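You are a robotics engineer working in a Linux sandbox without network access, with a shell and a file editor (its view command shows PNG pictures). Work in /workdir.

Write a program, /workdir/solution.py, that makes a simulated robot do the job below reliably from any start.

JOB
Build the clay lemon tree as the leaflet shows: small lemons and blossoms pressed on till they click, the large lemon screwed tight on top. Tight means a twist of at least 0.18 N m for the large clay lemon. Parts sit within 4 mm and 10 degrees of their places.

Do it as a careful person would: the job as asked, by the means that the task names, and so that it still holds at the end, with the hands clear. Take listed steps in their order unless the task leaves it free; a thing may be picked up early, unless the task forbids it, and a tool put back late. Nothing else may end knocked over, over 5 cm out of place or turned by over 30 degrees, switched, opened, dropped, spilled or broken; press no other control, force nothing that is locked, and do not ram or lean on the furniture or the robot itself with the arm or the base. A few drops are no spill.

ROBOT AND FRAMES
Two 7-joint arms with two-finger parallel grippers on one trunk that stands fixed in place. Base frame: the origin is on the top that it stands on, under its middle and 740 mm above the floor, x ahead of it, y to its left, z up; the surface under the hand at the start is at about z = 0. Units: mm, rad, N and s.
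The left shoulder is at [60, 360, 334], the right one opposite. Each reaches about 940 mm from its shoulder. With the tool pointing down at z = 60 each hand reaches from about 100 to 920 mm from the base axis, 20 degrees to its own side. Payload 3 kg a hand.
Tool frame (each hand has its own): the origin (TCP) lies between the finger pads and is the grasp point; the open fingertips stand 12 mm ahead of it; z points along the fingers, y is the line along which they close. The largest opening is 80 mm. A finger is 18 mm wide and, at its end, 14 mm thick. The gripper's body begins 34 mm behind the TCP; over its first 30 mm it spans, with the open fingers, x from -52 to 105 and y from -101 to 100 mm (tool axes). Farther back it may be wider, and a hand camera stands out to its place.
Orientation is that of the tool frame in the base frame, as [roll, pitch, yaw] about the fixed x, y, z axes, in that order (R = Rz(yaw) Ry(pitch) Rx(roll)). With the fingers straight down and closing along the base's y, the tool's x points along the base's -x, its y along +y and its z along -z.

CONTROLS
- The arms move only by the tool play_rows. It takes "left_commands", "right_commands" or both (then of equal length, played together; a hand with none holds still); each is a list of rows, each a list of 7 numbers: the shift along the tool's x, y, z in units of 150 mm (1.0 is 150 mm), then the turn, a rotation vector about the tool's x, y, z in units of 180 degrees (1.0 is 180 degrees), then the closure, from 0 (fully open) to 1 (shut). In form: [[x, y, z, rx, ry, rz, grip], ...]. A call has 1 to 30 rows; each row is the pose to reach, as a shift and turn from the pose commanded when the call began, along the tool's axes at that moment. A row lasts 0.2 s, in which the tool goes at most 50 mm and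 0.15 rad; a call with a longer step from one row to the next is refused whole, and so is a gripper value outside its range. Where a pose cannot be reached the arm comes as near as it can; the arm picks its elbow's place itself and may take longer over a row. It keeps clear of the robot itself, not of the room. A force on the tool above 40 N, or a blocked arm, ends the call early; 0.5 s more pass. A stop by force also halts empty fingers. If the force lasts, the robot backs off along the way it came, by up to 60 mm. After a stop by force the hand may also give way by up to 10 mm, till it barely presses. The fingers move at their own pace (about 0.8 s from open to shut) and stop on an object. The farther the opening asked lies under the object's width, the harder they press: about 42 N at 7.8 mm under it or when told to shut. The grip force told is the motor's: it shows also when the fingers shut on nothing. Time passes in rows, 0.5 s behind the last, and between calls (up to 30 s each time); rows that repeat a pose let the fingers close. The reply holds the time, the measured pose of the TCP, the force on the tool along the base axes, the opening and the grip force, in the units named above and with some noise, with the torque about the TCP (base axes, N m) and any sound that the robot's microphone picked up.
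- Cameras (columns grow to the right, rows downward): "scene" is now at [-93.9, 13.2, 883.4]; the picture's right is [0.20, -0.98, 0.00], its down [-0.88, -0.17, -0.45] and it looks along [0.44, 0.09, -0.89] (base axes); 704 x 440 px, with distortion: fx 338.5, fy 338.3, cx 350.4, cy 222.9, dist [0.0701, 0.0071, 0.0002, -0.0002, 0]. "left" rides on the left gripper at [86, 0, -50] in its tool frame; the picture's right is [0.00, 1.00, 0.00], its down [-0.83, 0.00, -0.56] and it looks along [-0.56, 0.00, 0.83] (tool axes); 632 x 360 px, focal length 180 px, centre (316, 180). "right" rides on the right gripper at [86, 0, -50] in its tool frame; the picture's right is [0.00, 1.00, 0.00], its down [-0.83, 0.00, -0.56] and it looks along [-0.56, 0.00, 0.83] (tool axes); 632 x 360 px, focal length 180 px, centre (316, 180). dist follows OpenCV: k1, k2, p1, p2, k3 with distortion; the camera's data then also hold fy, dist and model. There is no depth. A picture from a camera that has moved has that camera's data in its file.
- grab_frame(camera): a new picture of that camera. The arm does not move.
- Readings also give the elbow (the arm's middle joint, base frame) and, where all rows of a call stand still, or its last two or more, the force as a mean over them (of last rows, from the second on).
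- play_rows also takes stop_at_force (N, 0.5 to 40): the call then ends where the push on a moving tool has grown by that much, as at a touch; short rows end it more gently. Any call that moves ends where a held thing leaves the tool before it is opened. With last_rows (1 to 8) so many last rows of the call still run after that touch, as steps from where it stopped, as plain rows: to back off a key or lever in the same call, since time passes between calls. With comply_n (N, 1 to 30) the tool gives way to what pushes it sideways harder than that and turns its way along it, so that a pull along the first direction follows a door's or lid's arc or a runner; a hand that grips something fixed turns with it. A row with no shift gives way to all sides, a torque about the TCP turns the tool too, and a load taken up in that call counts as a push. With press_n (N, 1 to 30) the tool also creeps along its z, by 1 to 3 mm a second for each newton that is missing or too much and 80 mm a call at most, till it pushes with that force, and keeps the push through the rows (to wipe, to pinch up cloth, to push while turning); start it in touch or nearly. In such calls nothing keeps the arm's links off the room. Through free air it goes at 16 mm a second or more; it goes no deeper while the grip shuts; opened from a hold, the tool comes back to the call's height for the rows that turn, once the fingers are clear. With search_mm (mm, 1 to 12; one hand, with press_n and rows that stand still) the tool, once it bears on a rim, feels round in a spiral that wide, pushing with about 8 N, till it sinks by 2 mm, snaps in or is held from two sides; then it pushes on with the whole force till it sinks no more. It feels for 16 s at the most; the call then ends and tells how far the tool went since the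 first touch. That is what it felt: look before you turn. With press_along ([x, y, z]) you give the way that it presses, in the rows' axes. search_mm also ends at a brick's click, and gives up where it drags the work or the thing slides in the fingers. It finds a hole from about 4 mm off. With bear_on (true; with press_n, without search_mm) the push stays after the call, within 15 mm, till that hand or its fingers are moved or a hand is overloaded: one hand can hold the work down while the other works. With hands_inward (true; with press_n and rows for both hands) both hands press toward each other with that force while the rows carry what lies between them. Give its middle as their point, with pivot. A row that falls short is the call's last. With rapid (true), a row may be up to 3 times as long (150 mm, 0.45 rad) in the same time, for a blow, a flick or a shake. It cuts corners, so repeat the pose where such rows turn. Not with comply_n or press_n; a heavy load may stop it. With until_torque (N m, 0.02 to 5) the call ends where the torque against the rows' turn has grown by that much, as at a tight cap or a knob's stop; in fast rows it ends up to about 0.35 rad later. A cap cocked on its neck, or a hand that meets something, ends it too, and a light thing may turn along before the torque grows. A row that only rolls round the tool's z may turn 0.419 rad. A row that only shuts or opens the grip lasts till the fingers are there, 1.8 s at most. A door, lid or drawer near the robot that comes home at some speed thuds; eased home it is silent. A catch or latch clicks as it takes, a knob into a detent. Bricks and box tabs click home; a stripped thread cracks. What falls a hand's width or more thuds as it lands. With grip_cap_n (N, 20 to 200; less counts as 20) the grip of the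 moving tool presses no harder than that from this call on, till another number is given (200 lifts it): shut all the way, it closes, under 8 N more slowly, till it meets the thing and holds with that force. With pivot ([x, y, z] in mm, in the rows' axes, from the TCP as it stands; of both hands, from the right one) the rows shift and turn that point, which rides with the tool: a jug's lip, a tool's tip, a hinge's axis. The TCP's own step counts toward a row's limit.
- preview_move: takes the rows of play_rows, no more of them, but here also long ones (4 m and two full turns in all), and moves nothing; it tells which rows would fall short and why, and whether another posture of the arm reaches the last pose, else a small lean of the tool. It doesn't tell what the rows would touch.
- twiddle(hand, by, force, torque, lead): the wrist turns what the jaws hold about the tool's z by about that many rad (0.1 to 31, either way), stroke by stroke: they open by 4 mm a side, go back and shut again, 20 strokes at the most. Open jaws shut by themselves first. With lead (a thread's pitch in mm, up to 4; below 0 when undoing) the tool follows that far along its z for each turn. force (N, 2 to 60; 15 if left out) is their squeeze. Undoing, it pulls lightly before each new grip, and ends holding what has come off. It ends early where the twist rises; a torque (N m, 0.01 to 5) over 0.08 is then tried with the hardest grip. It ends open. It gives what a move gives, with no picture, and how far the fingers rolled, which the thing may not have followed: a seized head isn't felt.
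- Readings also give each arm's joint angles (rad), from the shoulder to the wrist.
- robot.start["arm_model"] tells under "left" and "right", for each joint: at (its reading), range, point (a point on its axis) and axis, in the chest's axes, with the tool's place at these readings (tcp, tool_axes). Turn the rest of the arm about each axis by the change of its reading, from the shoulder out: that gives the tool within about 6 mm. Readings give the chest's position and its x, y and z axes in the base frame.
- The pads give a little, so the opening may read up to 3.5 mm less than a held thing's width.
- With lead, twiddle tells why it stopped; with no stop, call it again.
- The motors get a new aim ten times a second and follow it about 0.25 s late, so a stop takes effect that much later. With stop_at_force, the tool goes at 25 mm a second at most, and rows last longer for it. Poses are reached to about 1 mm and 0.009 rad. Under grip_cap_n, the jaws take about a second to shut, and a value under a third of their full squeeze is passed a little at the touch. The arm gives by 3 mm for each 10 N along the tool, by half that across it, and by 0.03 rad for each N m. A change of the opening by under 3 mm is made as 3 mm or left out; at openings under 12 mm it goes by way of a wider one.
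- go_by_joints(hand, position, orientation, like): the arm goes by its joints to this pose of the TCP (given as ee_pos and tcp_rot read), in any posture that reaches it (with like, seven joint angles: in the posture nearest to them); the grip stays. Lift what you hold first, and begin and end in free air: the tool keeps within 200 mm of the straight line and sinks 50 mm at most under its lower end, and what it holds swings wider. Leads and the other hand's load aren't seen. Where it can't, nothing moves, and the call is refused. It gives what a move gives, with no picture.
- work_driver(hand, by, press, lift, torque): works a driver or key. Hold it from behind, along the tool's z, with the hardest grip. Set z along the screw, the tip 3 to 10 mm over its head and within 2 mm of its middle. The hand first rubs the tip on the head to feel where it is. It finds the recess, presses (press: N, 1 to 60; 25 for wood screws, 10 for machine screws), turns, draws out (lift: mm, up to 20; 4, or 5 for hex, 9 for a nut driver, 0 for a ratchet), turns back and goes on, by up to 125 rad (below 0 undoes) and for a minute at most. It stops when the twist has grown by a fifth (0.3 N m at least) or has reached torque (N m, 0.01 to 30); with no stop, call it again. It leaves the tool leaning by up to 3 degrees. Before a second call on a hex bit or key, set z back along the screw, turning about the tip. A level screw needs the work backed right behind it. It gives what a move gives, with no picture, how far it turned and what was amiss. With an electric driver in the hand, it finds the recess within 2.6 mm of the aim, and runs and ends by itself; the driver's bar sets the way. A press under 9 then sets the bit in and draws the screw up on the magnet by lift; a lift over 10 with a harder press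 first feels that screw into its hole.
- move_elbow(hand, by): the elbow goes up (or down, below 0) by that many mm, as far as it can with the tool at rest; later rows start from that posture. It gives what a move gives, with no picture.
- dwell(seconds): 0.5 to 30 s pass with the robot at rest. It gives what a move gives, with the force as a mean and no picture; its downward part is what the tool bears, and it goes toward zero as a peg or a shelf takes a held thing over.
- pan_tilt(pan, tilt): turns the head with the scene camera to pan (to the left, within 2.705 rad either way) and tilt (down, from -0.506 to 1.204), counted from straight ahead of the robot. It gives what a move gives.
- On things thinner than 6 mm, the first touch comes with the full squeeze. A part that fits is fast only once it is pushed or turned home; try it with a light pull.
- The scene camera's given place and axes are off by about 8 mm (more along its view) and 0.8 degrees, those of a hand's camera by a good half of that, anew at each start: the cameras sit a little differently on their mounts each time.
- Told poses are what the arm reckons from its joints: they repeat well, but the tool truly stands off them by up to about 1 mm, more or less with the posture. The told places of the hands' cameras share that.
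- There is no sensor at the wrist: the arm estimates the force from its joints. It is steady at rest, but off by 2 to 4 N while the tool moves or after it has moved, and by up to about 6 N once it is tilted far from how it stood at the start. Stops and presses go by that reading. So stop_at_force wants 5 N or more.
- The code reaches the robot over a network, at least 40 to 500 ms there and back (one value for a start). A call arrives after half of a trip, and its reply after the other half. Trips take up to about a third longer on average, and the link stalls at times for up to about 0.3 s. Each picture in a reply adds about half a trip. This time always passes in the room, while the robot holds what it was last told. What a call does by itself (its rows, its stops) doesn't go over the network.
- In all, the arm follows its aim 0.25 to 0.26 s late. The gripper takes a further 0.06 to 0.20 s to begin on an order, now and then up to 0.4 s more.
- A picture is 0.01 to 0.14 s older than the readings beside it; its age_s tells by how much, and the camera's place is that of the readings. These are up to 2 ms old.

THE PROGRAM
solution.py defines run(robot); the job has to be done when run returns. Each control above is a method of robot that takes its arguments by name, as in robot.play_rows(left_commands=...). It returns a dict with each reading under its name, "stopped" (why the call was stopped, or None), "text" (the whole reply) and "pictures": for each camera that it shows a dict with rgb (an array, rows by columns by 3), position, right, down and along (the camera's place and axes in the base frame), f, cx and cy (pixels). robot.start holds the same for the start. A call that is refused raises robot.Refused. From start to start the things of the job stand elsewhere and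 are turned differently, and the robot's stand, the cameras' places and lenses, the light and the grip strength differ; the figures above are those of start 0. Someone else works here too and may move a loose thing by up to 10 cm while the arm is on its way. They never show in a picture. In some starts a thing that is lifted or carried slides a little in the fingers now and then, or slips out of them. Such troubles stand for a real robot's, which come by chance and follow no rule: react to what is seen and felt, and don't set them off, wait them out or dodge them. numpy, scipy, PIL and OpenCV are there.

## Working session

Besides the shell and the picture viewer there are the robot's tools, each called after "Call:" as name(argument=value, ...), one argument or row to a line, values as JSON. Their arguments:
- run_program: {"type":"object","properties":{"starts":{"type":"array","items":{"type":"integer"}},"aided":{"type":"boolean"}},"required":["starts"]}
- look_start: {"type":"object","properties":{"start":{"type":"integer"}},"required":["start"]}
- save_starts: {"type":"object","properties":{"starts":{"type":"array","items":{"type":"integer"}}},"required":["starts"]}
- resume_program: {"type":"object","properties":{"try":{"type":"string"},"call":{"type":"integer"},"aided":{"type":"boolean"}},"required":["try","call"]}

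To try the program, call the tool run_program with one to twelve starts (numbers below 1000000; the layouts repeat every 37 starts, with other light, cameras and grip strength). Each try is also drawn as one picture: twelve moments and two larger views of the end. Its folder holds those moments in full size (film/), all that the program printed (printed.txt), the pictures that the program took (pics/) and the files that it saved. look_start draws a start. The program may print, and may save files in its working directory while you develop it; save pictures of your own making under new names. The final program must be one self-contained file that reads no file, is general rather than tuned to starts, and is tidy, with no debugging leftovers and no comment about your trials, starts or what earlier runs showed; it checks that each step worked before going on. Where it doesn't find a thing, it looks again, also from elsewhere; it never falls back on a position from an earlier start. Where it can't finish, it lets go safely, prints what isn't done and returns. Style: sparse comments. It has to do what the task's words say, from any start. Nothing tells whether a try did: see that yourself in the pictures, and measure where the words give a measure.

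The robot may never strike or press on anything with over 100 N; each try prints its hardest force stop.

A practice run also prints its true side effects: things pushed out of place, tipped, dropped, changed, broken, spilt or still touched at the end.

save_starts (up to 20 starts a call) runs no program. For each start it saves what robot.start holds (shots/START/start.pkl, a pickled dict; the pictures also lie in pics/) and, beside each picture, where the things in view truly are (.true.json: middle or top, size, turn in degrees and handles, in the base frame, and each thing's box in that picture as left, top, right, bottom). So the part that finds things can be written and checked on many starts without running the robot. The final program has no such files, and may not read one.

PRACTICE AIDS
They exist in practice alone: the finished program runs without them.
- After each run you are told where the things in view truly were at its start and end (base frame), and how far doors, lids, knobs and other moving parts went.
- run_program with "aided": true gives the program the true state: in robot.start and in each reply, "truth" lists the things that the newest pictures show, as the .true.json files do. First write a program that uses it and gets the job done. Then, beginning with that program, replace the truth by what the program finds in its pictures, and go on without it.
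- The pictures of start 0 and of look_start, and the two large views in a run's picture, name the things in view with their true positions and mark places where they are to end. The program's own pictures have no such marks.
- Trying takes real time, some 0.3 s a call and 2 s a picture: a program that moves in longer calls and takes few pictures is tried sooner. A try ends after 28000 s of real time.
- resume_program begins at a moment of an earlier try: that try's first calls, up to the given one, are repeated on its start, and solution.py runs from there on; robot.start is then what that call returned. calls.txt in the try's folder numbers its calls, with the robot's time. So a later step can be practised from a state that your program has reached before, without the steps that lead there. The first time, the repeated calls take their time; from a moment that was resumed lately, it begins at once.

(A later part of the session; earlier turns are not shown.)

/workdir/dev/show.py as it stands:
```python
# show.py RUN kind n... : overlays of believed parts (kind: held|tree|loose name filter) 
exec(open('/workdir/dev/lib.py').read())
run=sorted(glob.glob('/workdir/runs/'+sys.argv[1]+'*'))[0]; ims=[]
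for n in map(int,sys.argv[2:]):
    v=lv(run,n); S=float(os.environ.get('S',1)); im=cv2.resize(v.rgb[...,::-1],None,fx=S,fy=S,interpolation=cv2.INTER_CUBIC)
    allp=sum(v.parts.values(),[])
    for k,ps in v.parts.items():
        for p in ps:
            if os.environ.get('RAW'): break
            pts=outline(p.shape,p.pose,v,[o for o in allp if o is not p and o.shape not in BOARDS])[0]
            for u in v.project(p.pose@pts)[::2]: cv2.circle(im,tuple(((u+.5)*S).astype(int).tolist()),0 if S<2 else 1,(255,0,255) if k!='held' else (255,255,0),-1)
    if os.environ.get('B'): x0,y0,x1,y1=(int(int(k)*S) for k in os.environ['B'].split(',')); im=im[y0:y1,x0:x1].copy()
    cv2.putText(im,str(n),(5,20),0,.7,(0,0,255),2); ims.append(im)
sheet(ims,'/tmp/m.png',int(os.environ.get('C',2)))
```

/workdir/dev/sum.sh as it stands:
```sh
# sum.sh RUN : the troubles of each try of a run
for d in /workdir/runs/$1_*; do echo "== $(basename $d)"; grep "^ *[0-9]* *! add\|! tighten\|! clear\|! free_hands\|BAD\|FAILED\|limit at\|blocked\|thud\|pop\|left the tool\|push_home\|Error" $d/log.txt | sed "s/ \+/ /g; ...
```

Call:
run_program(
  starts=[41,51,9,11,16,18,19,20,21,22,23,24],
  aided=true,
)

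```text
start 41: the program did not end by itself; ended at 896 s after 459 calls; force stops 0; side effects: none; picture: runs/035_start41/film.png
truly, at the start (base frame, mm): majolica pot middle [358.0, 79.0, 100.0], turned 162.0 degrees; long trunk piece middle [242.0, 303.0, 27.0], turned 64.0 degrees; long trunk piece middle [312.0, 428.0, 27.0], turned 97.0 degrees; short trunk piece middle [255.0, 374.0, 18.0], turned 106.0 degrees; large leafy branch middle [368.0, 308.0, 19.0], turned -91.0 degrees; small leafy branch middle [418.0, -306.0, 19.0], turned -66.0 degrees; small clay lemon middle [270.0, -120.0, 31.0], turned -90.0 degrees; small clay lemon middle [310.0, -187.0, 24.0], turned -14.0 degrees; small clay lemon middle [302.0, -244.0, 25.0], turned -92.0 degrees; small clay lemon middle [300.0, -296.0, 25.0], turned 143.0 degrees; white clay blossom middle [190.0, -94.0, 20.0], turned -107.0 degrees; white clay blossom middle [145.0, -189.0, 11.0], turned -80.0 degrees; white clay blossom middle [212.0, -236.0, 20.0], turned -90.0 degrees; white clay blossom middle [161.0, -281.0, 10.0], turned 125.0 degrees; small clay lemon middle [349.0, -108.0, 25.0], turned 173.0 degrees; small clay lemon middle [440.0, -181.0, 25.0], turned -144.0 degrees
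truly, at the end (base frame, mm): majolica pot middle [358.0, 79.0, 100.0], turned 162.0 degrees; long trunk piece middle [312.0, 428.0, 27.0], turned 97.0 degrees; short trunk piece middle [255.0, 374.0, 18.0], turned 106.0 degrees; large leafy branch middle [358.0, 79.0, 106.0], turned -108.0 degrees; small leafy branch middle [418.0, -306.0, 19.0], turned -66.0 degrees; small clay lemon middle [390.0, 16.0, 127.0], turned -105.0 degrees; small clay lemon middle [310.0, -187.0, 24.0], turned -14.0 degrees; small clay lemon middle [302.0, -244.0, 25.0], turned -92.0 degrees; small clay lemon middle [300.0, -296.0, 25.0], turned 143.0 degrees; white clay blossom middle [429.0, 56.0, 116.0], turned 14.0 degrees; white clay blossom middle [380.0, 149.0, 116.0], turned -175.0 degrees; white clay blossom middle [336.0, 8.0, 116.0], turned -74.0 degrees; white clay blossom middle [161.0, -281.0, 10.0], turned 125.0 degrees; small clay lemon middle [326.0, 141.0, 127.0], turned 74.0 degrees; small clay lemon middle [440.0, -181.0, 25.0], turned -144.0 degrees; small clay lemon middle [296.0, 46.0, 127.0], turned -75.0 degrees

start 51: the program ran to its end; ended at 2081 s after 1155 calls; force stops 0; side effects: none; picture: runs/035_start51/film.png
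truly, at the start (base frame, mm): majolica pot middle [356.0, 28.0, 100.0], turned -95.0 degrees; long trunk piece middle [216.0, 390.0, 27.0], turned -90.0 degrees; short trunk piece middle [216.0, 274.0, 18.0], turned -90.0 degrees; large leafy branch middle [360.0, 344.0, 19.0], turned -77.0 degrees; small leafy branch middle [453.0, -289.0, 19.0], turned -63.0 degrees; small clay lemon middle [202.0, -14.0, 15.0], turned 23.0 degrees; small clay lemon middle [327.0, -275.0, 25.0], turned 155.0 degrees; small clay lemon middle [263.0, -212.0, 25.0], turned -173.0 degrees; small clay lemon middle [210.0, -147.0, 25.0], turned 90.0 degrees; white clay blossom middle [212.0, -119.0, 20.0], turned -90.0 degrees; white clay blossom middle [341.0, -178.0, 20.0], turned -2.0 degrees; white clay blossom middle [130.0, -217.0, 11.0], turned 155.0 degrees; white clay blossom middle [170.0, -310.0, 10.0], turned -136.0 degrees; small clay lemon middle [328.0, -120.0, 31.0], turned -90.0 degrees; small clay lemon middle [454.0, -137.0, 25.0], turned -45.0 degrees; small clay lemon middle [386.0, -120.0, 31.0], turned -90.0 degrees
truly, at the end (base frame, mm): majolica pot middle [356.0, 27.0, 100.0], turned -94.0 degrees; long trunk piece middle [356.0, 27.0, 132.0], turned 174.0 degrees; short trunk piece middle [357.0, 27.0, 177.0], turned -99.0 degrees; large leafy branch middle [357.0, 27.0, 106.0], turned -94.0 degrees; small leafy branch middle [357.0, 27.0, 160.0], turned 85.0 degrees; small clay lemon middle [402.0, 23.0, 181.0], turned 122.0 degrees; small clay lemon middle [304.0, -19.0, 127.0], turned -104.0 degrees; small clay lemon middle [360.0, 73.0, 181.0], turned 46.0 degrees; small clay lemon middle [311.0, 31.0, 181.0], turned 151.0 degrees; white clay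 blossom middle [431.0, 21.0, 116.0], turned -40.0 degrees; white clay blossom middle [351.0, -47.0, 116.0], turned 88.0 degrees; white clay blossom middle [362.0, 101.0, 116.0], turned -34.0 degrees; white clay blossom middle [283.0, 33.0, 116.0], turned 117.0 degrees; small clay lemon middle [402.0, -26.0, 127.0], turned -29.0 degrees; small clay lemon middle [353.0, -19.0, 181.0], turned -75.0 degrees; small clay lemon middle [410.0, 73.0, 127.0], turned 16.0 degrees
Trying again: the blossom is not where it was
Trying again: the left arm fell short
Trying again: the left arm fell short
The lemon tree is built.
real 2525 cpu 369 calls 1154 looks 203 []

start 9: the program ran to its end; ended at 1359 s after 693 calls; force stops 0; side effects: none; picture: runs/035_start9/film.png
truly, at the start (base frame, mm): majolica pot middle [340.0, 37.0, 100.0], turned -27.0 degrees; long trunk piece middle [285.0, 446.0, 18.0], turned 99.0 degrees; long trunk piece middle [242.0, 334.0, 27.0], turned -22.0 degrees; short trunk piece middle [224.0, 290.0, 18.0], turned -67.0 degrees; large leafy branch middle [368.0, 303.0, 19.0], turned -90.0 degrees; small leafy branch middle [363.0, -317.0, 19.0], turned -6.0 degrees; small clay lemon middle [260.0, -115.0, 31.0], turned -91.0 degrees; small clay lemon middle [260.0, -173.0, 31.0], turned -91.0 degrees; small clay lemon middle [385.0, -196.0, 25.0], turned 70.0 degrees; small clay lemon middle [258.0, -289.0, 31.0], turned -91.0 degrees; white clay blossom middle [202.0, -115.0, 20.0], turned -91.0 degrees; white clay blossom middle [451.0, -256.0, 20.0], turned 88.0 degrees; white clay blossom middle [201.0, -231.0, 20.0], turned -91.0 degrees; white clay blossom middle [200.0, -289.0, 20.0], turned -91.0 degrees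; small clay lemon middle [318.0, -116.0, 31.0], turned -91.0 degrees; small clay lemon middle [318.0, -174.0, 31.0], turned -91.0 degrees
truly, at the end (base frame, mm): majolica pot middle [340.0, 37.0, 100.0], turned -27.0 degrees; short trunk piece middle [340.0, 38.0, 177.0], turned 35.0 degrees; large leafy branch middle [341.0, 37.0, 106.0], turned -118.0 degrees; small leafy branch middle [341.0, 37.0, 160.0], turned -26.0 degrees; small clay lemon middle [408.0, 58.0, 127.0], turned -76.0 degrees; small clay lemon middle [362.0, -30.0, 127.0], turned -46.0 degrees; small clay lemon middle [299.0, 57.0, 181.0], turned 89.0 degrees; small clay lemon middle [274.0, 16.0, 127.0], turned 28.0 degrees; white clay blossom middle [407.0, 3.0, 116.0], turned -27.0 degrees; white clay blossom middle [275.0, 71.0, 116.0], turned -141.0 degrees; white clay blossom middle [375.0, 102.0, 116.0], turned -43.0 degrees; white clay blossom middle [306.0, -29.0, 116.0], turned -120.0 degrees; small clay lemon middle [382.0, 17.0, 181.0], turned -60.0 degrees; small clay lemon middle [320.0, 104.0, 127.0], turned -92.0 degrees; small clay lemon middle [320.0, -4.0, 181.0], turned 91.0 degrees; small clay lemon middle [361.0, 78.0, 181.0], turned 61.0 degrees
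Trying again: the long trunk piece is not where it was
The lemon tree is built.
real 1631 cpu 102 calls 692 looks 119 []

start 11: the program ran to its end; ended at 1203 s after 725 calls; force stops 0; side effects: none; picture: runs/035_start11/film.png
truly, at the start (base frame, mm): majolica pot middle [287.0, 55.0, 100.0], turned -132.0 degrees; long trunk piece middle [257.0, 413.0, 27.0], turned 85.0 degrees; long trunk piece middle [216.0, 332.0, 27.0], turned -90.0 degrees; short trunk piece middle [216.0, 274.0, 18.0], turned -90.0 degrees; large leafy branch middle [422.0, 367.0, 19.0], turned -89.0 degrees; small leafy branch middle [379.0, -287.0, 19.0], turned -73.0 degrees; small clay lemon middle [104.0, -54.0, 15.0], turned 25.0 degrees; small clay lemon middle [256.0, -167.0, 31.0], turned -87.0 degrees; small clay lemon middle [259.0, -225.0, 31.0], turned -87.0 degrees; small clay lemon middle [255.0, -308.0, 25.0], turned -159.0 degrees; white clay blossom middle [195.0, -112.0, 20.0], turned -87.0 degrees; white clay blossom middle [198.0, -170.0, 20.0], turned -87.0 degrees; white clay blossom middle [201.0, -228.0, 20.0], turned -87.0 degrees; white clay blossom middle [203.0, -286.0, 20.0], turned -87.0 degrees; small clay lemon middle [311.0, -107.0, 31.0], turned -87.0 degrees; small clay lemon middle [314.0, -165.0, 31.0], turned -87.0 degrees
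truly, at the end (base frame, mm): majolica pot middle [287.0, 55.0, 100.0], turned -132.0 degrees; short trunk piece middle [286.0, 55.0, 177.0], turned -133.0 degrees; large leafy branch middle [287.0, 55.0, 106.0], turned -133.0 degrees; small leafy branch middle [287.0, 56.0, 160.0], turned -133.0 degrees; small clay lemon middle [256.0, 22.0, 181.0], turned 119.0 degrees; small clay lemon middle [321.0, 24.0, 181.0], turned -73.0 degrees; small clay lemon middle [217.0, 52.0, 127.0], turned 17.0 degrees; small clay lemon middle [318.0, 89.0, 181.0], turned 75.0 degrees; white clay blossom middle [337.0, 109.0, 116.0], turned -30.0 degrees; white clay blossom middle [236.0, 1.0, 116.0], turned 120.0 degrees; white clay blossom middle [232.0, 105.0, 116.0], turned -42.0 degrees; white clay blossom middle [341.0, 5.0, 116.0], turned -72.0 degrees; small clay lemon middle [289.0, -15.0, 127.0], turned -103.0 degrees; small clay lemon middle [357.0, 58.0, 127.0], turned -117.0 degrees; small clay lemon middle [284.0, 125.0, 127.0], turned -41.0 degrees; small clay lemon middle [253.0, 87.0, 181.0], turned 105.0 degrees
The lemon tree is built.
real 1585 cpu 133 calls 724 looks 134 ['heard: thud']

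start 16: the program ran to its end; ended at 1282 s after 703 calls; force stops 0; side effects: none; picture: runs/035_start16/film.png
truly, at the start (base frame, mm): majolica pot middle [325.0, 35.0, 100.0], turned 142.0 degrees; long trunk piece middle [281.0, 451.0, 18.0], turned -87.0 degrees; long trunk piece middle [217.0, 317.0, 27.0], turned -90.0 degrees; short trunk piece middle [236.0, 458.0, 9.0], turned 162.0 degrees; large leafy branch middle [369.0, 287.0, 19.0], turned -90.0 degrees; small leafy branch middle [436.0, -291.0, 19.0], turned -68.0 degrees; small clay lemon middle [243.0, -361.0, 15.0], turned -115.0 degrees; small clay lemon middle [255.0, -163.0, 31.0], turned -92.0 degrees; small clay lemon middle [331.0, -218.0, 25.0], turned 62.0 degrees; small clay lemon middle [428.0, -140.0, 25.0], turned 161.0 degrees; white clay blossom middle [199.0, -104.0, 20.0], turned -92.0 degrees; white clay blossom middle [255.0, -268.0, 20.0], turned 109.0 degrees; white clay blossom middle [196.0, -220.0, 20.0], turned -92.0 degrees; white clay blossom middle [187.0, -170.0, 20.0], turned 76.0 degrees; small clay lemon middle [315.0, -107.0, 31.0], turned -92.0 degrees; small clay lemon middle [313.0, -165.0, 31.0], turned -92.0 degrees
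truly, at the end (base frame, mm): majolica pot middle [325.0, 35.0, 100.0], turned 142.0 degrees; long trunk piece middle [325.0, 35.0, 132.0], turned -140.0 degrees; short trunk piece middle [325.0, 35.0, 177.0], turned -129.0 degrees; large leafy branch middle [325.0, 35.0, 106.0], turned -38.0 degrees; small leafy branch middle [325.0, 35.0, 160.0], turned -128.0 degrees; small clay lemon middle [289.0, 64.0, 181.0], turned -135.0 degrees; small clay lemon middle [395.0, 44.0, 127.0], turned -61.0 degrees; small clay lemon middle [296.0, -1.0, 181.0], turned 15.0 degrees; small clay lemon middle [353.0, 71.0, 181.0], turned 30.0 degrees; white clay blossom middle [371.0, 94.0, 116.0], turned 18.0 degrees; white clay blossom middle [280.0, -23.0, 116.0], turned -130.0 degrees; white clay blossom middle [384.0, -10.0, 116.0], turned -74.0 degrees; white clay blossom middle [267.0, 81.0, 116.0], turned 10.0 degrees; small clay lemon middle [316.0, 105.0, 127.0], turned -92.0 degrees; small clay lemon middle [256.0, 27.0, 127.0], turned -95.0 degrees; small clay lemon middle [361.0, 7.0, 181.0], turned -70.0 degrees
The lemon tree is built.
real 1734 cpu 146 calls 702 looks 123 []

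start 18: the program ran to its end; ended at 1680 s after 892 calls; force stops 0; side effects: none; picture: runs/035_start18/film.png
truly, at the start (base frame, mm): majolica pot middle [309.0, 58.0, 100.0], turned -158.0 degrees; long trunk piece middle [216.0, 390.0, 27.0], turned -90.0 degrees; long trunk piece middle [216.0, 332.0, 27.0], turned -90.0 degrees; short trunk piece middle [233.0, 434.0, 13.0], turned 178.0 degrees; large leafy branch middle [379.0, 400.0, 19.0], turned -33.0 degrees; small leafy branch middle [389.0, -293.0, 19.0], turned -21.0 degrees; small clay lemon middle [223.0, -100.0, 25.0], turned -69.0 degrees; small clay lemon middle [270.0, -178.0, 31.0], turned -90.0 degrees; small clay lemon middle [270.0, -236.0, 31.0], turned -90.0 degrees; small clay lemon middle [381.0, -153.0, 24.0], turned 60.0 degrees; white clay blossom middle [229.0, -348.0, 11.0], turned 90.0 degrees; white clay blossom middle [190.0, -173.0, 20.0], turned -23.0 degrees; white clay blossom middle [189.0, -239.0, 20.0], turned 114.0 degrees; white clay blossom middle [212.0, -294.0, 20.0], turned -90.0 degrees; small clay lemon middle [373.0, -104.0, 25.0], turned 13.0 degrees; small clay lemon middle [328.0, -178.0, 31.0], turned -90.0 degrees
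truly, at the end (base frame, mm): majolica pot middle [309.0, 58.0, 100.0], turned -158.0 degrees; long trunk piece middle [309.0, 59.0, 132.0], turned -65.0 degrees; short trunk piece middle [309.0, 58.0, 177.0], turned 63.0 degrees; large leafy branch middle [310.0, 58.0, 106.0], turned -158.0 degrees; small leafy branch middle [309.0, 58.0, 160.0], turned 23.0 degrees; small clay lemon middle [327.0, 16.0, 181.0], turned -75.0 degrees; small clay lemon middle [374.0, 31.0, 127.0], turned -150.0 degrees; small clay lemon middle [337.0, 123.0, 127.0], turned -59.0 degrees; small clay lemon middle [267.0, 41.0, 181.0], turned -107.0 degrees; white clay blossom middle [282.0, 127.0, 116.0], turned 91.0 degrees; white clay blossom middle [338.0, -10.0, 116.0], turned 41.0 degrees; white clay blossom middle [378.0, 86.0, 116.0], turned -126.0 degrees; white clay blossom middle [241.0, 30.0, 116.0], turned 105.0 degrees; small clay lemon middle [245.0, 85.0, 127.0], turned 91.0 degrees; small clay lemon middle [282.0, -6.0, 127.0], turned -120.0 degrees; small clay lemon middle [292.0, 101.0, 181.0], turned 60.0 degrees
Trying again: the small branch did not come up
The lemon tree is built.
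real 2120 cpu 230 calls 891 looks 170 ['stopped in row 2 (left hand): the held thing left the tool; the commanded pose is now the measured o']

start 19: the program ran to its end; ended at 1550 s after 700 calls; force stops 0; side effects: none; picture: runs/035_start19/film.png
truly, at the start (base frame, mm): majolica pot middle [382.0, -114.0, 100.0], turned -127.0 degrees; long trunk piece middle [308.0, 294.0, 18.0], turned 2.0 degrees; long trunk piece middle [294.0, 138.0, 27.0], turned 177.0 degrees; short trunk piece middle [267.0, 268.0, 18.0], turned 25.0 degrees; large leafy branch middle [418.0, 153.0, 19.0], turned -90.0 degrees; small leafy branch middle [433.0, -455.0, 19.0], turned -150.0 degrees; small clay lemon middle [320.0, -270.0, 31.0], turned -90.0 degrees; small clay lemon middle [320.0, -328.0, 31.0], turned -90.0 degrees; small clay lemon middle [320.0, -386.0, 31.0], turned -90.0 degrees; small clay lemon middle [320.0, -444.0, 31.0], turned -90.0 degrees; white clay blossom middle [254.0, -259.0, 20.0], turned -132.0 degrees; white clay blossom middle [252.0, -338.0, 20.0], turned -129.0 degrees; white clay blossom middle [262.0, -386.0, 20.0], turned -90.0 degrees; small clay lemon middle [383.0, -251.0, 25.0], turned 77.0 degrees; small clay lemon middle [491.0, -269.0, 25.0], turned 97.0 degrees; small clay lemon middle [436.0, -270.0, 31.0], turned -90.0 degrees
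truly, at the end (base frame, mm): majolica pot middle [382.0, -114.0, 100.0], turned -127.0 degrees; long trunk piece middle [382.0, -114.0, 132.0], turned -20.0 degrees; short trunk piece middle [382.0, -114.0, 177.0], turned -10.0 degrees; large leafy branch middle [382.0, -113.0, 106.0], turned -128.0 degrees; small leafy branch middle [382.0, -113.0, 160.0], turned -39.0 degrees; small clay lemon middle [374.0, -44.0, 127.0], turned 165.0 degrees; small clay lemon middle [313.0, -122.0, 127.0], turned -31.0 degrees; small clay lemon middle [391.0, -183.0, 127.0], turned -16.0 degrees; small clay lemon middle [452.0, -105.0, 127.0], turned 149.0 degrees; white clay blossom middle [428.0, -55.0, 116.0], turned -57.0 degrees; white clay blossom middle [440.0, -159.0, 116.0], turned 108.0 degrees; white clay blossom middle [337.0, -172.0, 116.0], turned -16.0 degrees; white clay blossom middle [324.0, -68.0, 116.0], turned -108.0 degrees; small clay lemon middle [353.0, -149.0, 181.0], turned -166.0 degrees; small clay lemon middle [346.0, -85.0, 181.0], turned 75.0 degrees; small clay lemon middle [410.0, -78.0, 181.0], turned -165.0 degrees
The lemon tree is built.
real 1916 cpu 158 calls 699 looks 117 []

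start 20: the program ran to its end; ended at 1195 s after 672 calls; force stops 0; side effects: none; picture: runs/035_start20/film.png
truly, at the start (base frame, mm): majolica pot middle [428.0, -109.0, 100.0], turned 32.0 degrees; long trunk piece middle [266.0, 240.0, 27.0], turned -90.0 degrees; long trunk piece middle [266.0, 182.0, 27.0], turned -90.0 degrees; short trunk piece middle [266.0, 124.0, 18.0], turned -90.0 degrees; large leafy branch middle [409.0, 193.0, 19.0], turned 105.0 degrees; small leafy branch middle [468.0, -453.0, 19.0], turned 176.0 degrees; small clay lemon middle [320.0, -270.0, 31.0], turned -90.0 degrees; small clay lemon middle [320.0, -328.0, 31.0], turned -90.0 degrees; small clay lemon middle [492.0, -302.0, 25.0], turned -23.0 degrees; small clay lemon middle [320.0, -444.0, 31.0], turned -90.0 degrees; white clay blossom middle [253.0, -232.0, 20.0], turned 70.0 degrees; white clay blossom middle [221.0, -333.0, 10.0], turned 105.0 degrees; white clay blossom middle [262.0, -386.0, 20.0], turned -90.0 degrees; small clay lemon middle [498.0, -237.0, 25.0], turned 84.0 degrees; small clay lemon middle [378.0, -328.0, 31.0], turned -90.0 degrees; small clay lemon middle [436.0, -270.0, 31.0], turned -90.0 degrees
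truly, at the end (base frame, mm): majolica pot middle [428.0, -109.0, 100.0], turned 32.0 degrees; short trunk piece middle [428.0, -109.0, 177.0], turned -161.0 degrees; large leafy branch middle [428.0, -109.0, 106.0], turned 31.0 degrees; small leafy branch middle [428.0, -109.0, 160.0], turned -148.0 degrees; small clay lemon middle [412.0, -177.0, 127.0], turned 20.0 degrees; small clay lemon middle [445.0, -41.0, 127.0], turned -120.0 degrees; small clay lemon middle [404.0, -69.0, 181.0], turned -89.0 degrees; small clay lemon middle [452.0, -148.0, 181.0], turned -65.0 degrees; white clay blossom middle [365.0, -147.0, 116.0], turned 99.0 degrees; white clay blossom middle [390.0, -46.0, 116.0], turned -136.0 degrees; white clay blossom middle [491.0, -71.0, 116.0], turned -147.0 degrees; white clay blossom middle [467.0, -172.0, 116.0], turned -121.0 degrees; small clay lemon middle [389.0, -133.0, 181.0], turned 165.0 degrees; small clay lemon middle [360.0, -93.0, 127.0], turned -105.0 degrees; small clay lemon middle [496.0, -126.0, 127.0], turned -46.0 degrees; small clay lemon middle [467.0, -85.0, 181.0], turned -115.0 degrees
The lemon tree is built.
real 1586 cpu 139 calls 671 looks 113 []

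start 21: the program ran to its end; ended at 1102 s after 660 calls; force stops 0; side effects: none; picture: runs/035_start21/film.png
truly, at the start (base frame, mm): majolica pot middle [286.0, 57.0, 100.0], turned 36.0 degrees; long trunk piece middle [234.0, 430.0, 27.0], turned -26.0 degrees; long trunk piece middle [244.0, 323.0, 27.0], turned 108.0 degrees; short trunk piece middle [275.0, 428.0, 18.0], turned 26.0 degrees; large leafy branch middle [391.0, 401.0, 19.0], turned 0.0 degrees; small leafy branch middle [398.0, -271.0, 19.0], turned -90.0 degrees; small clay lemon middle [270.0, -120.0, 31.0], turned -90.0 degrees; small clay lemon middle [270.0, -178.0, 31.0], turned -90.0 degrees; small clay lemon middle [312.0, -282.0, 25.0], turned -6.0 degrees; small clay lemon middle [223.0, -284.0, 25.0], turned -63.0 degrees; white clay blossom middle [171.0, -87.0, 10.0], turned 74.0 degrees; white clay blossom middle [188.0, -188.0, 20.0], turned -63.0 degrees; white clay blossom middle [212.0, -236.0, 20.0], turned -90.0 degrees; white clay blossom middle [442.0, -130.0, 20.0], turned 32.0 degrees; small clay lemon middle [328.0, -120.0, 31.0], turned -90.0 degrees; small clay lemon middle [328.0, -178.0, 31.0], turned -90.0 degrees
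truly, at the end (base frame, mm): majolica pot middle [286.0, 57.0, 100.0], turned 36.0 degrees; long trunk piece middle [285.0, 57.0, 132.0], turned 56.0 degrees; short trunk piece middle [286.0, 57.0, 177.0], turned -163.0 degrees; large leafy branch middle [286.0, 57.0, 106.0], turned 126.0 degrees; small leafy branch middle [285.0, 57.0, 160.0], turned -144.0 degrees; small clay lemon middle [312.0, 20.0, 181.0], turned -30.0 degrees; small clay lemon middle [217.0, 68.0, 127.0], turned -150.0 degrees; small clay lemon middle [322.0, 84.0, 181.0], turned -30.0 degrees; small clay lemon middle [248.0, 30.0, 181.0], turned -118.0 degrees; white clay blossom middle [226.0, 13.0, 116.0], turned -67.0 degrees; white clay blossom middle [345.0, 101.0, 116.0], turned -30.0 degrees; white clay blossom middle [330.0, -3.0, 116.0], turned -91.0 degrees; white clay blossom middle [242.0, 117.0, 116.0], turned 25.0 degrees; small clay lemon middle [275.0, -12.0, 127.0], turned -106.0 degrees; small clay lemon middle [355.0, 47.0, 127.0], turned -104.0 degrees; small clay lemon middle [258.0, 95.0, 181.0], turned -45.0 degrees
The lemon tree is built.
real 1488 cpu 110 calls 659 looks 106 []

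start 22: the program ran to its end; ended at 1385 s after 713 calls; force stops 0; side effects: none; picture: runs/035_start22/film.png
truly, at the start (base frame, mm): majolica pot middle [282.0, 53.0, 100.0], turned 15.0 degrees; long trunk piece middle [243.0, 442.0, 18.0], turned -107.0 degrees; long trunk piece middle [235.0, 349.0, 27.0], turned 16.0 degrees; short trunk piece middle [299.0, 456.0, 9.0], turned 101.0 degrees; large leafy branch middle [358.0, 273.0, 19.0], turned -88.0 degrees; small leafy branch middle [367.0, -282.0, 19.0], turned -3.0 degrees; small clay lemon middle [431.0, -35.0, 16.0], turned 79.0 degrees; small clay lemon middle [452.0, -321.0, 25.0], turned -167.0 degrees; small clay lemon middle [270.0, -236.0, 31.0], turned -90.0 degrees; small clay lemon middle [270.0, -294.0, 31.0], turned -90.0 degrees; white clay blossom middle [207.0, -100.0, 20.0], turned 107.0 degrees; white clay blossom middle [203.0, -184.0, 20.0], turned -30.0 degrees; white clay blossom middle [272.0, -167.0, 20.0], turned 93.0 degrees; white clay blossom middle [200.0, -315.0, 20.0], turned -172.0 degrees; small clay lemon middle [287.0, -115.0, 25.0], turned -71.0 degrees; small clay lemon middle [456.0, -190.0, 25.0], turned -86.0 degrees
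truly, at the end (base frame, mm): majolica pot middle [282.0, 53.0, 100.0], turned 15.0 degrees; long trunk piece middle [282.0, 53.0, 132.0], turned 48.0 degrees; short trunk piece middle [282.0, 53.0, 177.0], turned 176.0 degrees; large leafy branch middle [283.0, 53.0, 106.0], turned -75.0 degrees; small leafy branch middle [282.0, 53.0, 160.0], turned -75.0 degrees; small clay lemon middle [270.0, 97.0, 181.0], turned -104.0 degrees; small clay lemon middle [327.0, 65.0, 181.0], turned 15.0 degrees; small clay lemon middle [248.0, -8.0, 127.0], turned -166.0 degrees; small clay lemon middle [343.0, 18.0, 127.0], turned -150.0 degrees; white clay blossom middle [264.0, 125.0, 116.0], turned -5.0 degrees; white clay blossom middle [354.0, 72.0, 116.0], turned -19.0 degrees; white clay blossom middle [211.0, 34.0, 116.0], turned -97.0 degrees; white clay blossom middle [302.0, -18.0, 116.0], turned 152.0 degrees; small clay lemon middle [294.0, 9.0, 181.0], turned -30.0 degrees; small clay lemon middle [222.0, 88.0, 127.0], turned 45.0 degrees; small clay lemon middle [318.0, 114.0, 127.0], turned -60.0 degrees
Trying again: the large branch is not where it was
The lemon tree is built.
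real 1776 cpu 171 calls 712 looks 122 []

start 23: the program ran to its end; ended at 2305 s after 1296 calls; force stops 0; side effects: none; picture: runs/035_start23/film.png
truly, at the start (base frame, mm): majolica pot middle [327.0, 45.0, 100.0], turned 1.0 degrees; long trunk piece middle [216.0, 390.0, 27.0], turned -90.0 degrees; long trunk piece middle [216.0, 332.0, 27.0], turned -90.0 degrees; short trunk piece middle [220.0, 459.0, 9.0], turned 93.0 degrees; large leafy branch middle [370.0, 410.0, 19.0], turned -149.0 degrees; small leafy branch middle [448.0, -280.0, 19.0], turned -172.0 degrees; small clay lemon middle [270.0, -120.0, 31.0], turned -90.0 degrees; small clay lemon middle [270.0, -178.0, 31.0], turned -90.0 degrees; small clay lemon middle [270.0, -236.0, 31.0], turned -90.0 degrees; small clay lemon middle [224.0, -145.0, 24.0], turned 75.0 degrees; white clay blossom middle [213.0, -65.0, 10.0], turned 130.0 degrees; white clay blossom middle [323.0, -239.0, 20.0], turned 174.0 degrees; white clay blossom middle [188.0, -230.0, 20.0], turned -29.0 degrees; white clay blossom middle [213.0, -278.0, 20.0], turned 4.0 degrees; small clay lemon middle [204.0, -332.0, 25.0], turned -68.0 degrees; small clay lemon middle [328.0, -178.0, 31.0], turned -90.0 degrees
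truly, at the end (base frame, mm): majolica pot middle [327.0, 45.0, 100.0], turned 1.0 degrees; long trunk piece middle [327.0, 45.0, 78.0], turned -29.0 degrees; long trunk piece middle [216.0, 332.0, 27.0], turned -90.0 degrees; short trunk piece middle [220.0, 459.0, 9.0], turned 93.0 degrees; large leafy branch middle [327.0, 44.0, 106.0], turned 91.0 degrees; small leafy branch middle [448.0, -280.0, 19.0], turned -172.0 degrees; small clay lemon middle [279.0, -6.0, 127.0], turned -120.0 degrees; small clay lemon middle [270.0, -178.0, 31.0], turned -90.0 degrees; small clay lemon middle [277.0, 93.0, 127.0], turned -30.0 degrees; small clay lemon middle [224.0, -145.0, 24.0], turned 75.0 degrees; white clay blossom middle [326.0, 118.0, 116.0], turned -89.0 degrees; white clay blossom middle [401.0, 46.0, 116.0], turned 108.0 degrees; white clay blossom middle [253.0, 43.0, 116.0], turned 0.0 degrees; white clay blossom middle [329.0, -30.0, 116.0], turned 162.0 degrees; small clay lemon middle [204.0, -332.0, 25.0], turned -68.0 degrees; small clay lemon middle [378.0, -4.0, 127.0], turned 180.0 degrees
Trying again: the blossom did not stay on the tree
Trying again: the blossom is not where it was
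Trying again: the blossom is not where it was
Trying again: the blossom is not where it was
Trying again: the blossom is not where it was
Trying again: the blossom is not where it was
Not finished: too many tries failed. Still to do: blossom, long trunk piece, small branch, small lemon, small lemon, small lemon, small lemon, short trunk piece, large lemon, tightening the large lemon.
real 2282 cpu 236 calls 1295 looks 332 []

start 24: the program ran to its end; ended at 1485 s after 891 calls; force stops 0; side effects: none; picture: runs/035_start24/film.png
truly, at the start (base frame, mm): majolica pot middle [300.0, 52.0, 100.0], turned -59.0 degrees; long trunk piece middle [232.0, 363.0, 27.0], turned 96.0 degrees; long trunk piece middle [298.0, 422.0, 27.0], turned 78.0 degrees; short trunk piece middle [251.0, 281.0, 18.0], turned 70.0 degrees; large leafy branch middle [368.0, 308.0, 19.0], turned -90.0 degrees; small leafy branch middle [447.0, -303.0, 18.0], turned 157.0 degrees; small clay lemon middle [245.0, -111.0, 31.0], turned -92.0 degrees; small clay lemon middle [243.0, -169.0, 31.0], turned -92.0 degrees; small clay lemon middle [288.0, -295.0, 25.0], turned 139.0 degrees; small clay lemon middle [224.0, -263.0, 25.0], turned -42.0 degrees; white clay blossom middle [194.0, -76.0, 20.0], turned -36.0 degrees; white clay blossom middle [190.0, -197.0, 20.0], turned 177.0 degrees; white clay blossom middle [286.0, -229.0, 20.0], turned 160.0 degrees; white clay blossom middle [173.0, -277.0, 20.0], turned 25.0 degrees; small clay lemon middle [303.0, -113.0, 31.0], turned -92.0 degrees; small clay lemon middle [348.0, -288.0, 25.0], turned -68.0 degrees
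truly, at the end (base frame, mm): majolica pot middle [300.0, 52.0, 100.0], turned -58.0 degrees; short trunk piece middle [300.0, 51.0, 177.0], turned 53.0 degrees; large leafy branch middle [300.0, 52.0, 106.0], turned -58.0 degrees; small leafy branch middle [301.0, 52.0, 160.0], turned -149.0 degrees; small clay lemon middle [368.0, 35.0, 127.0], turned -137.0 degrees; small clay lemon middle [284.0, -16.0, 127.0], turned -122.0 degrees; small clay lemon middle [340.0, 76.0, 181.0], turned 13.0 degrees; small clay lemon middle [325.0, 12.0, 181.0], turned -75.0 degrees; white clay blossom middle [237.0, 13.0, 116.0], turned -30.0 degrees; white clay blossom middle [363.0, 90.0, 116.0], turned -143.0 degrees; white clay blossom middle [261.0, 114.0, 116.0], turned -114.0 degrees; white clay blossom middle [339.0, -12.0, 116.0], turned -76.0 degrees; small clay lemon middle [316.0, 120.0, 127.0], turned 73.0 degrees; small clay lemon middle [232.0, 68.0, 127.0], turned 150.0 degrees; small clay lemon middle [277.0, 91.0, 181.0], turned 61.0 degrees; small clay lemon middle [261.0, 28.0, 181.0], turned -1.0 degrees
Trying again: the long trunk piece is not where it was
Trying again: the large lemon is not where it was
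The lemon tree is built.
real 1884 cpu 168 calls 890 looks 151 []
```

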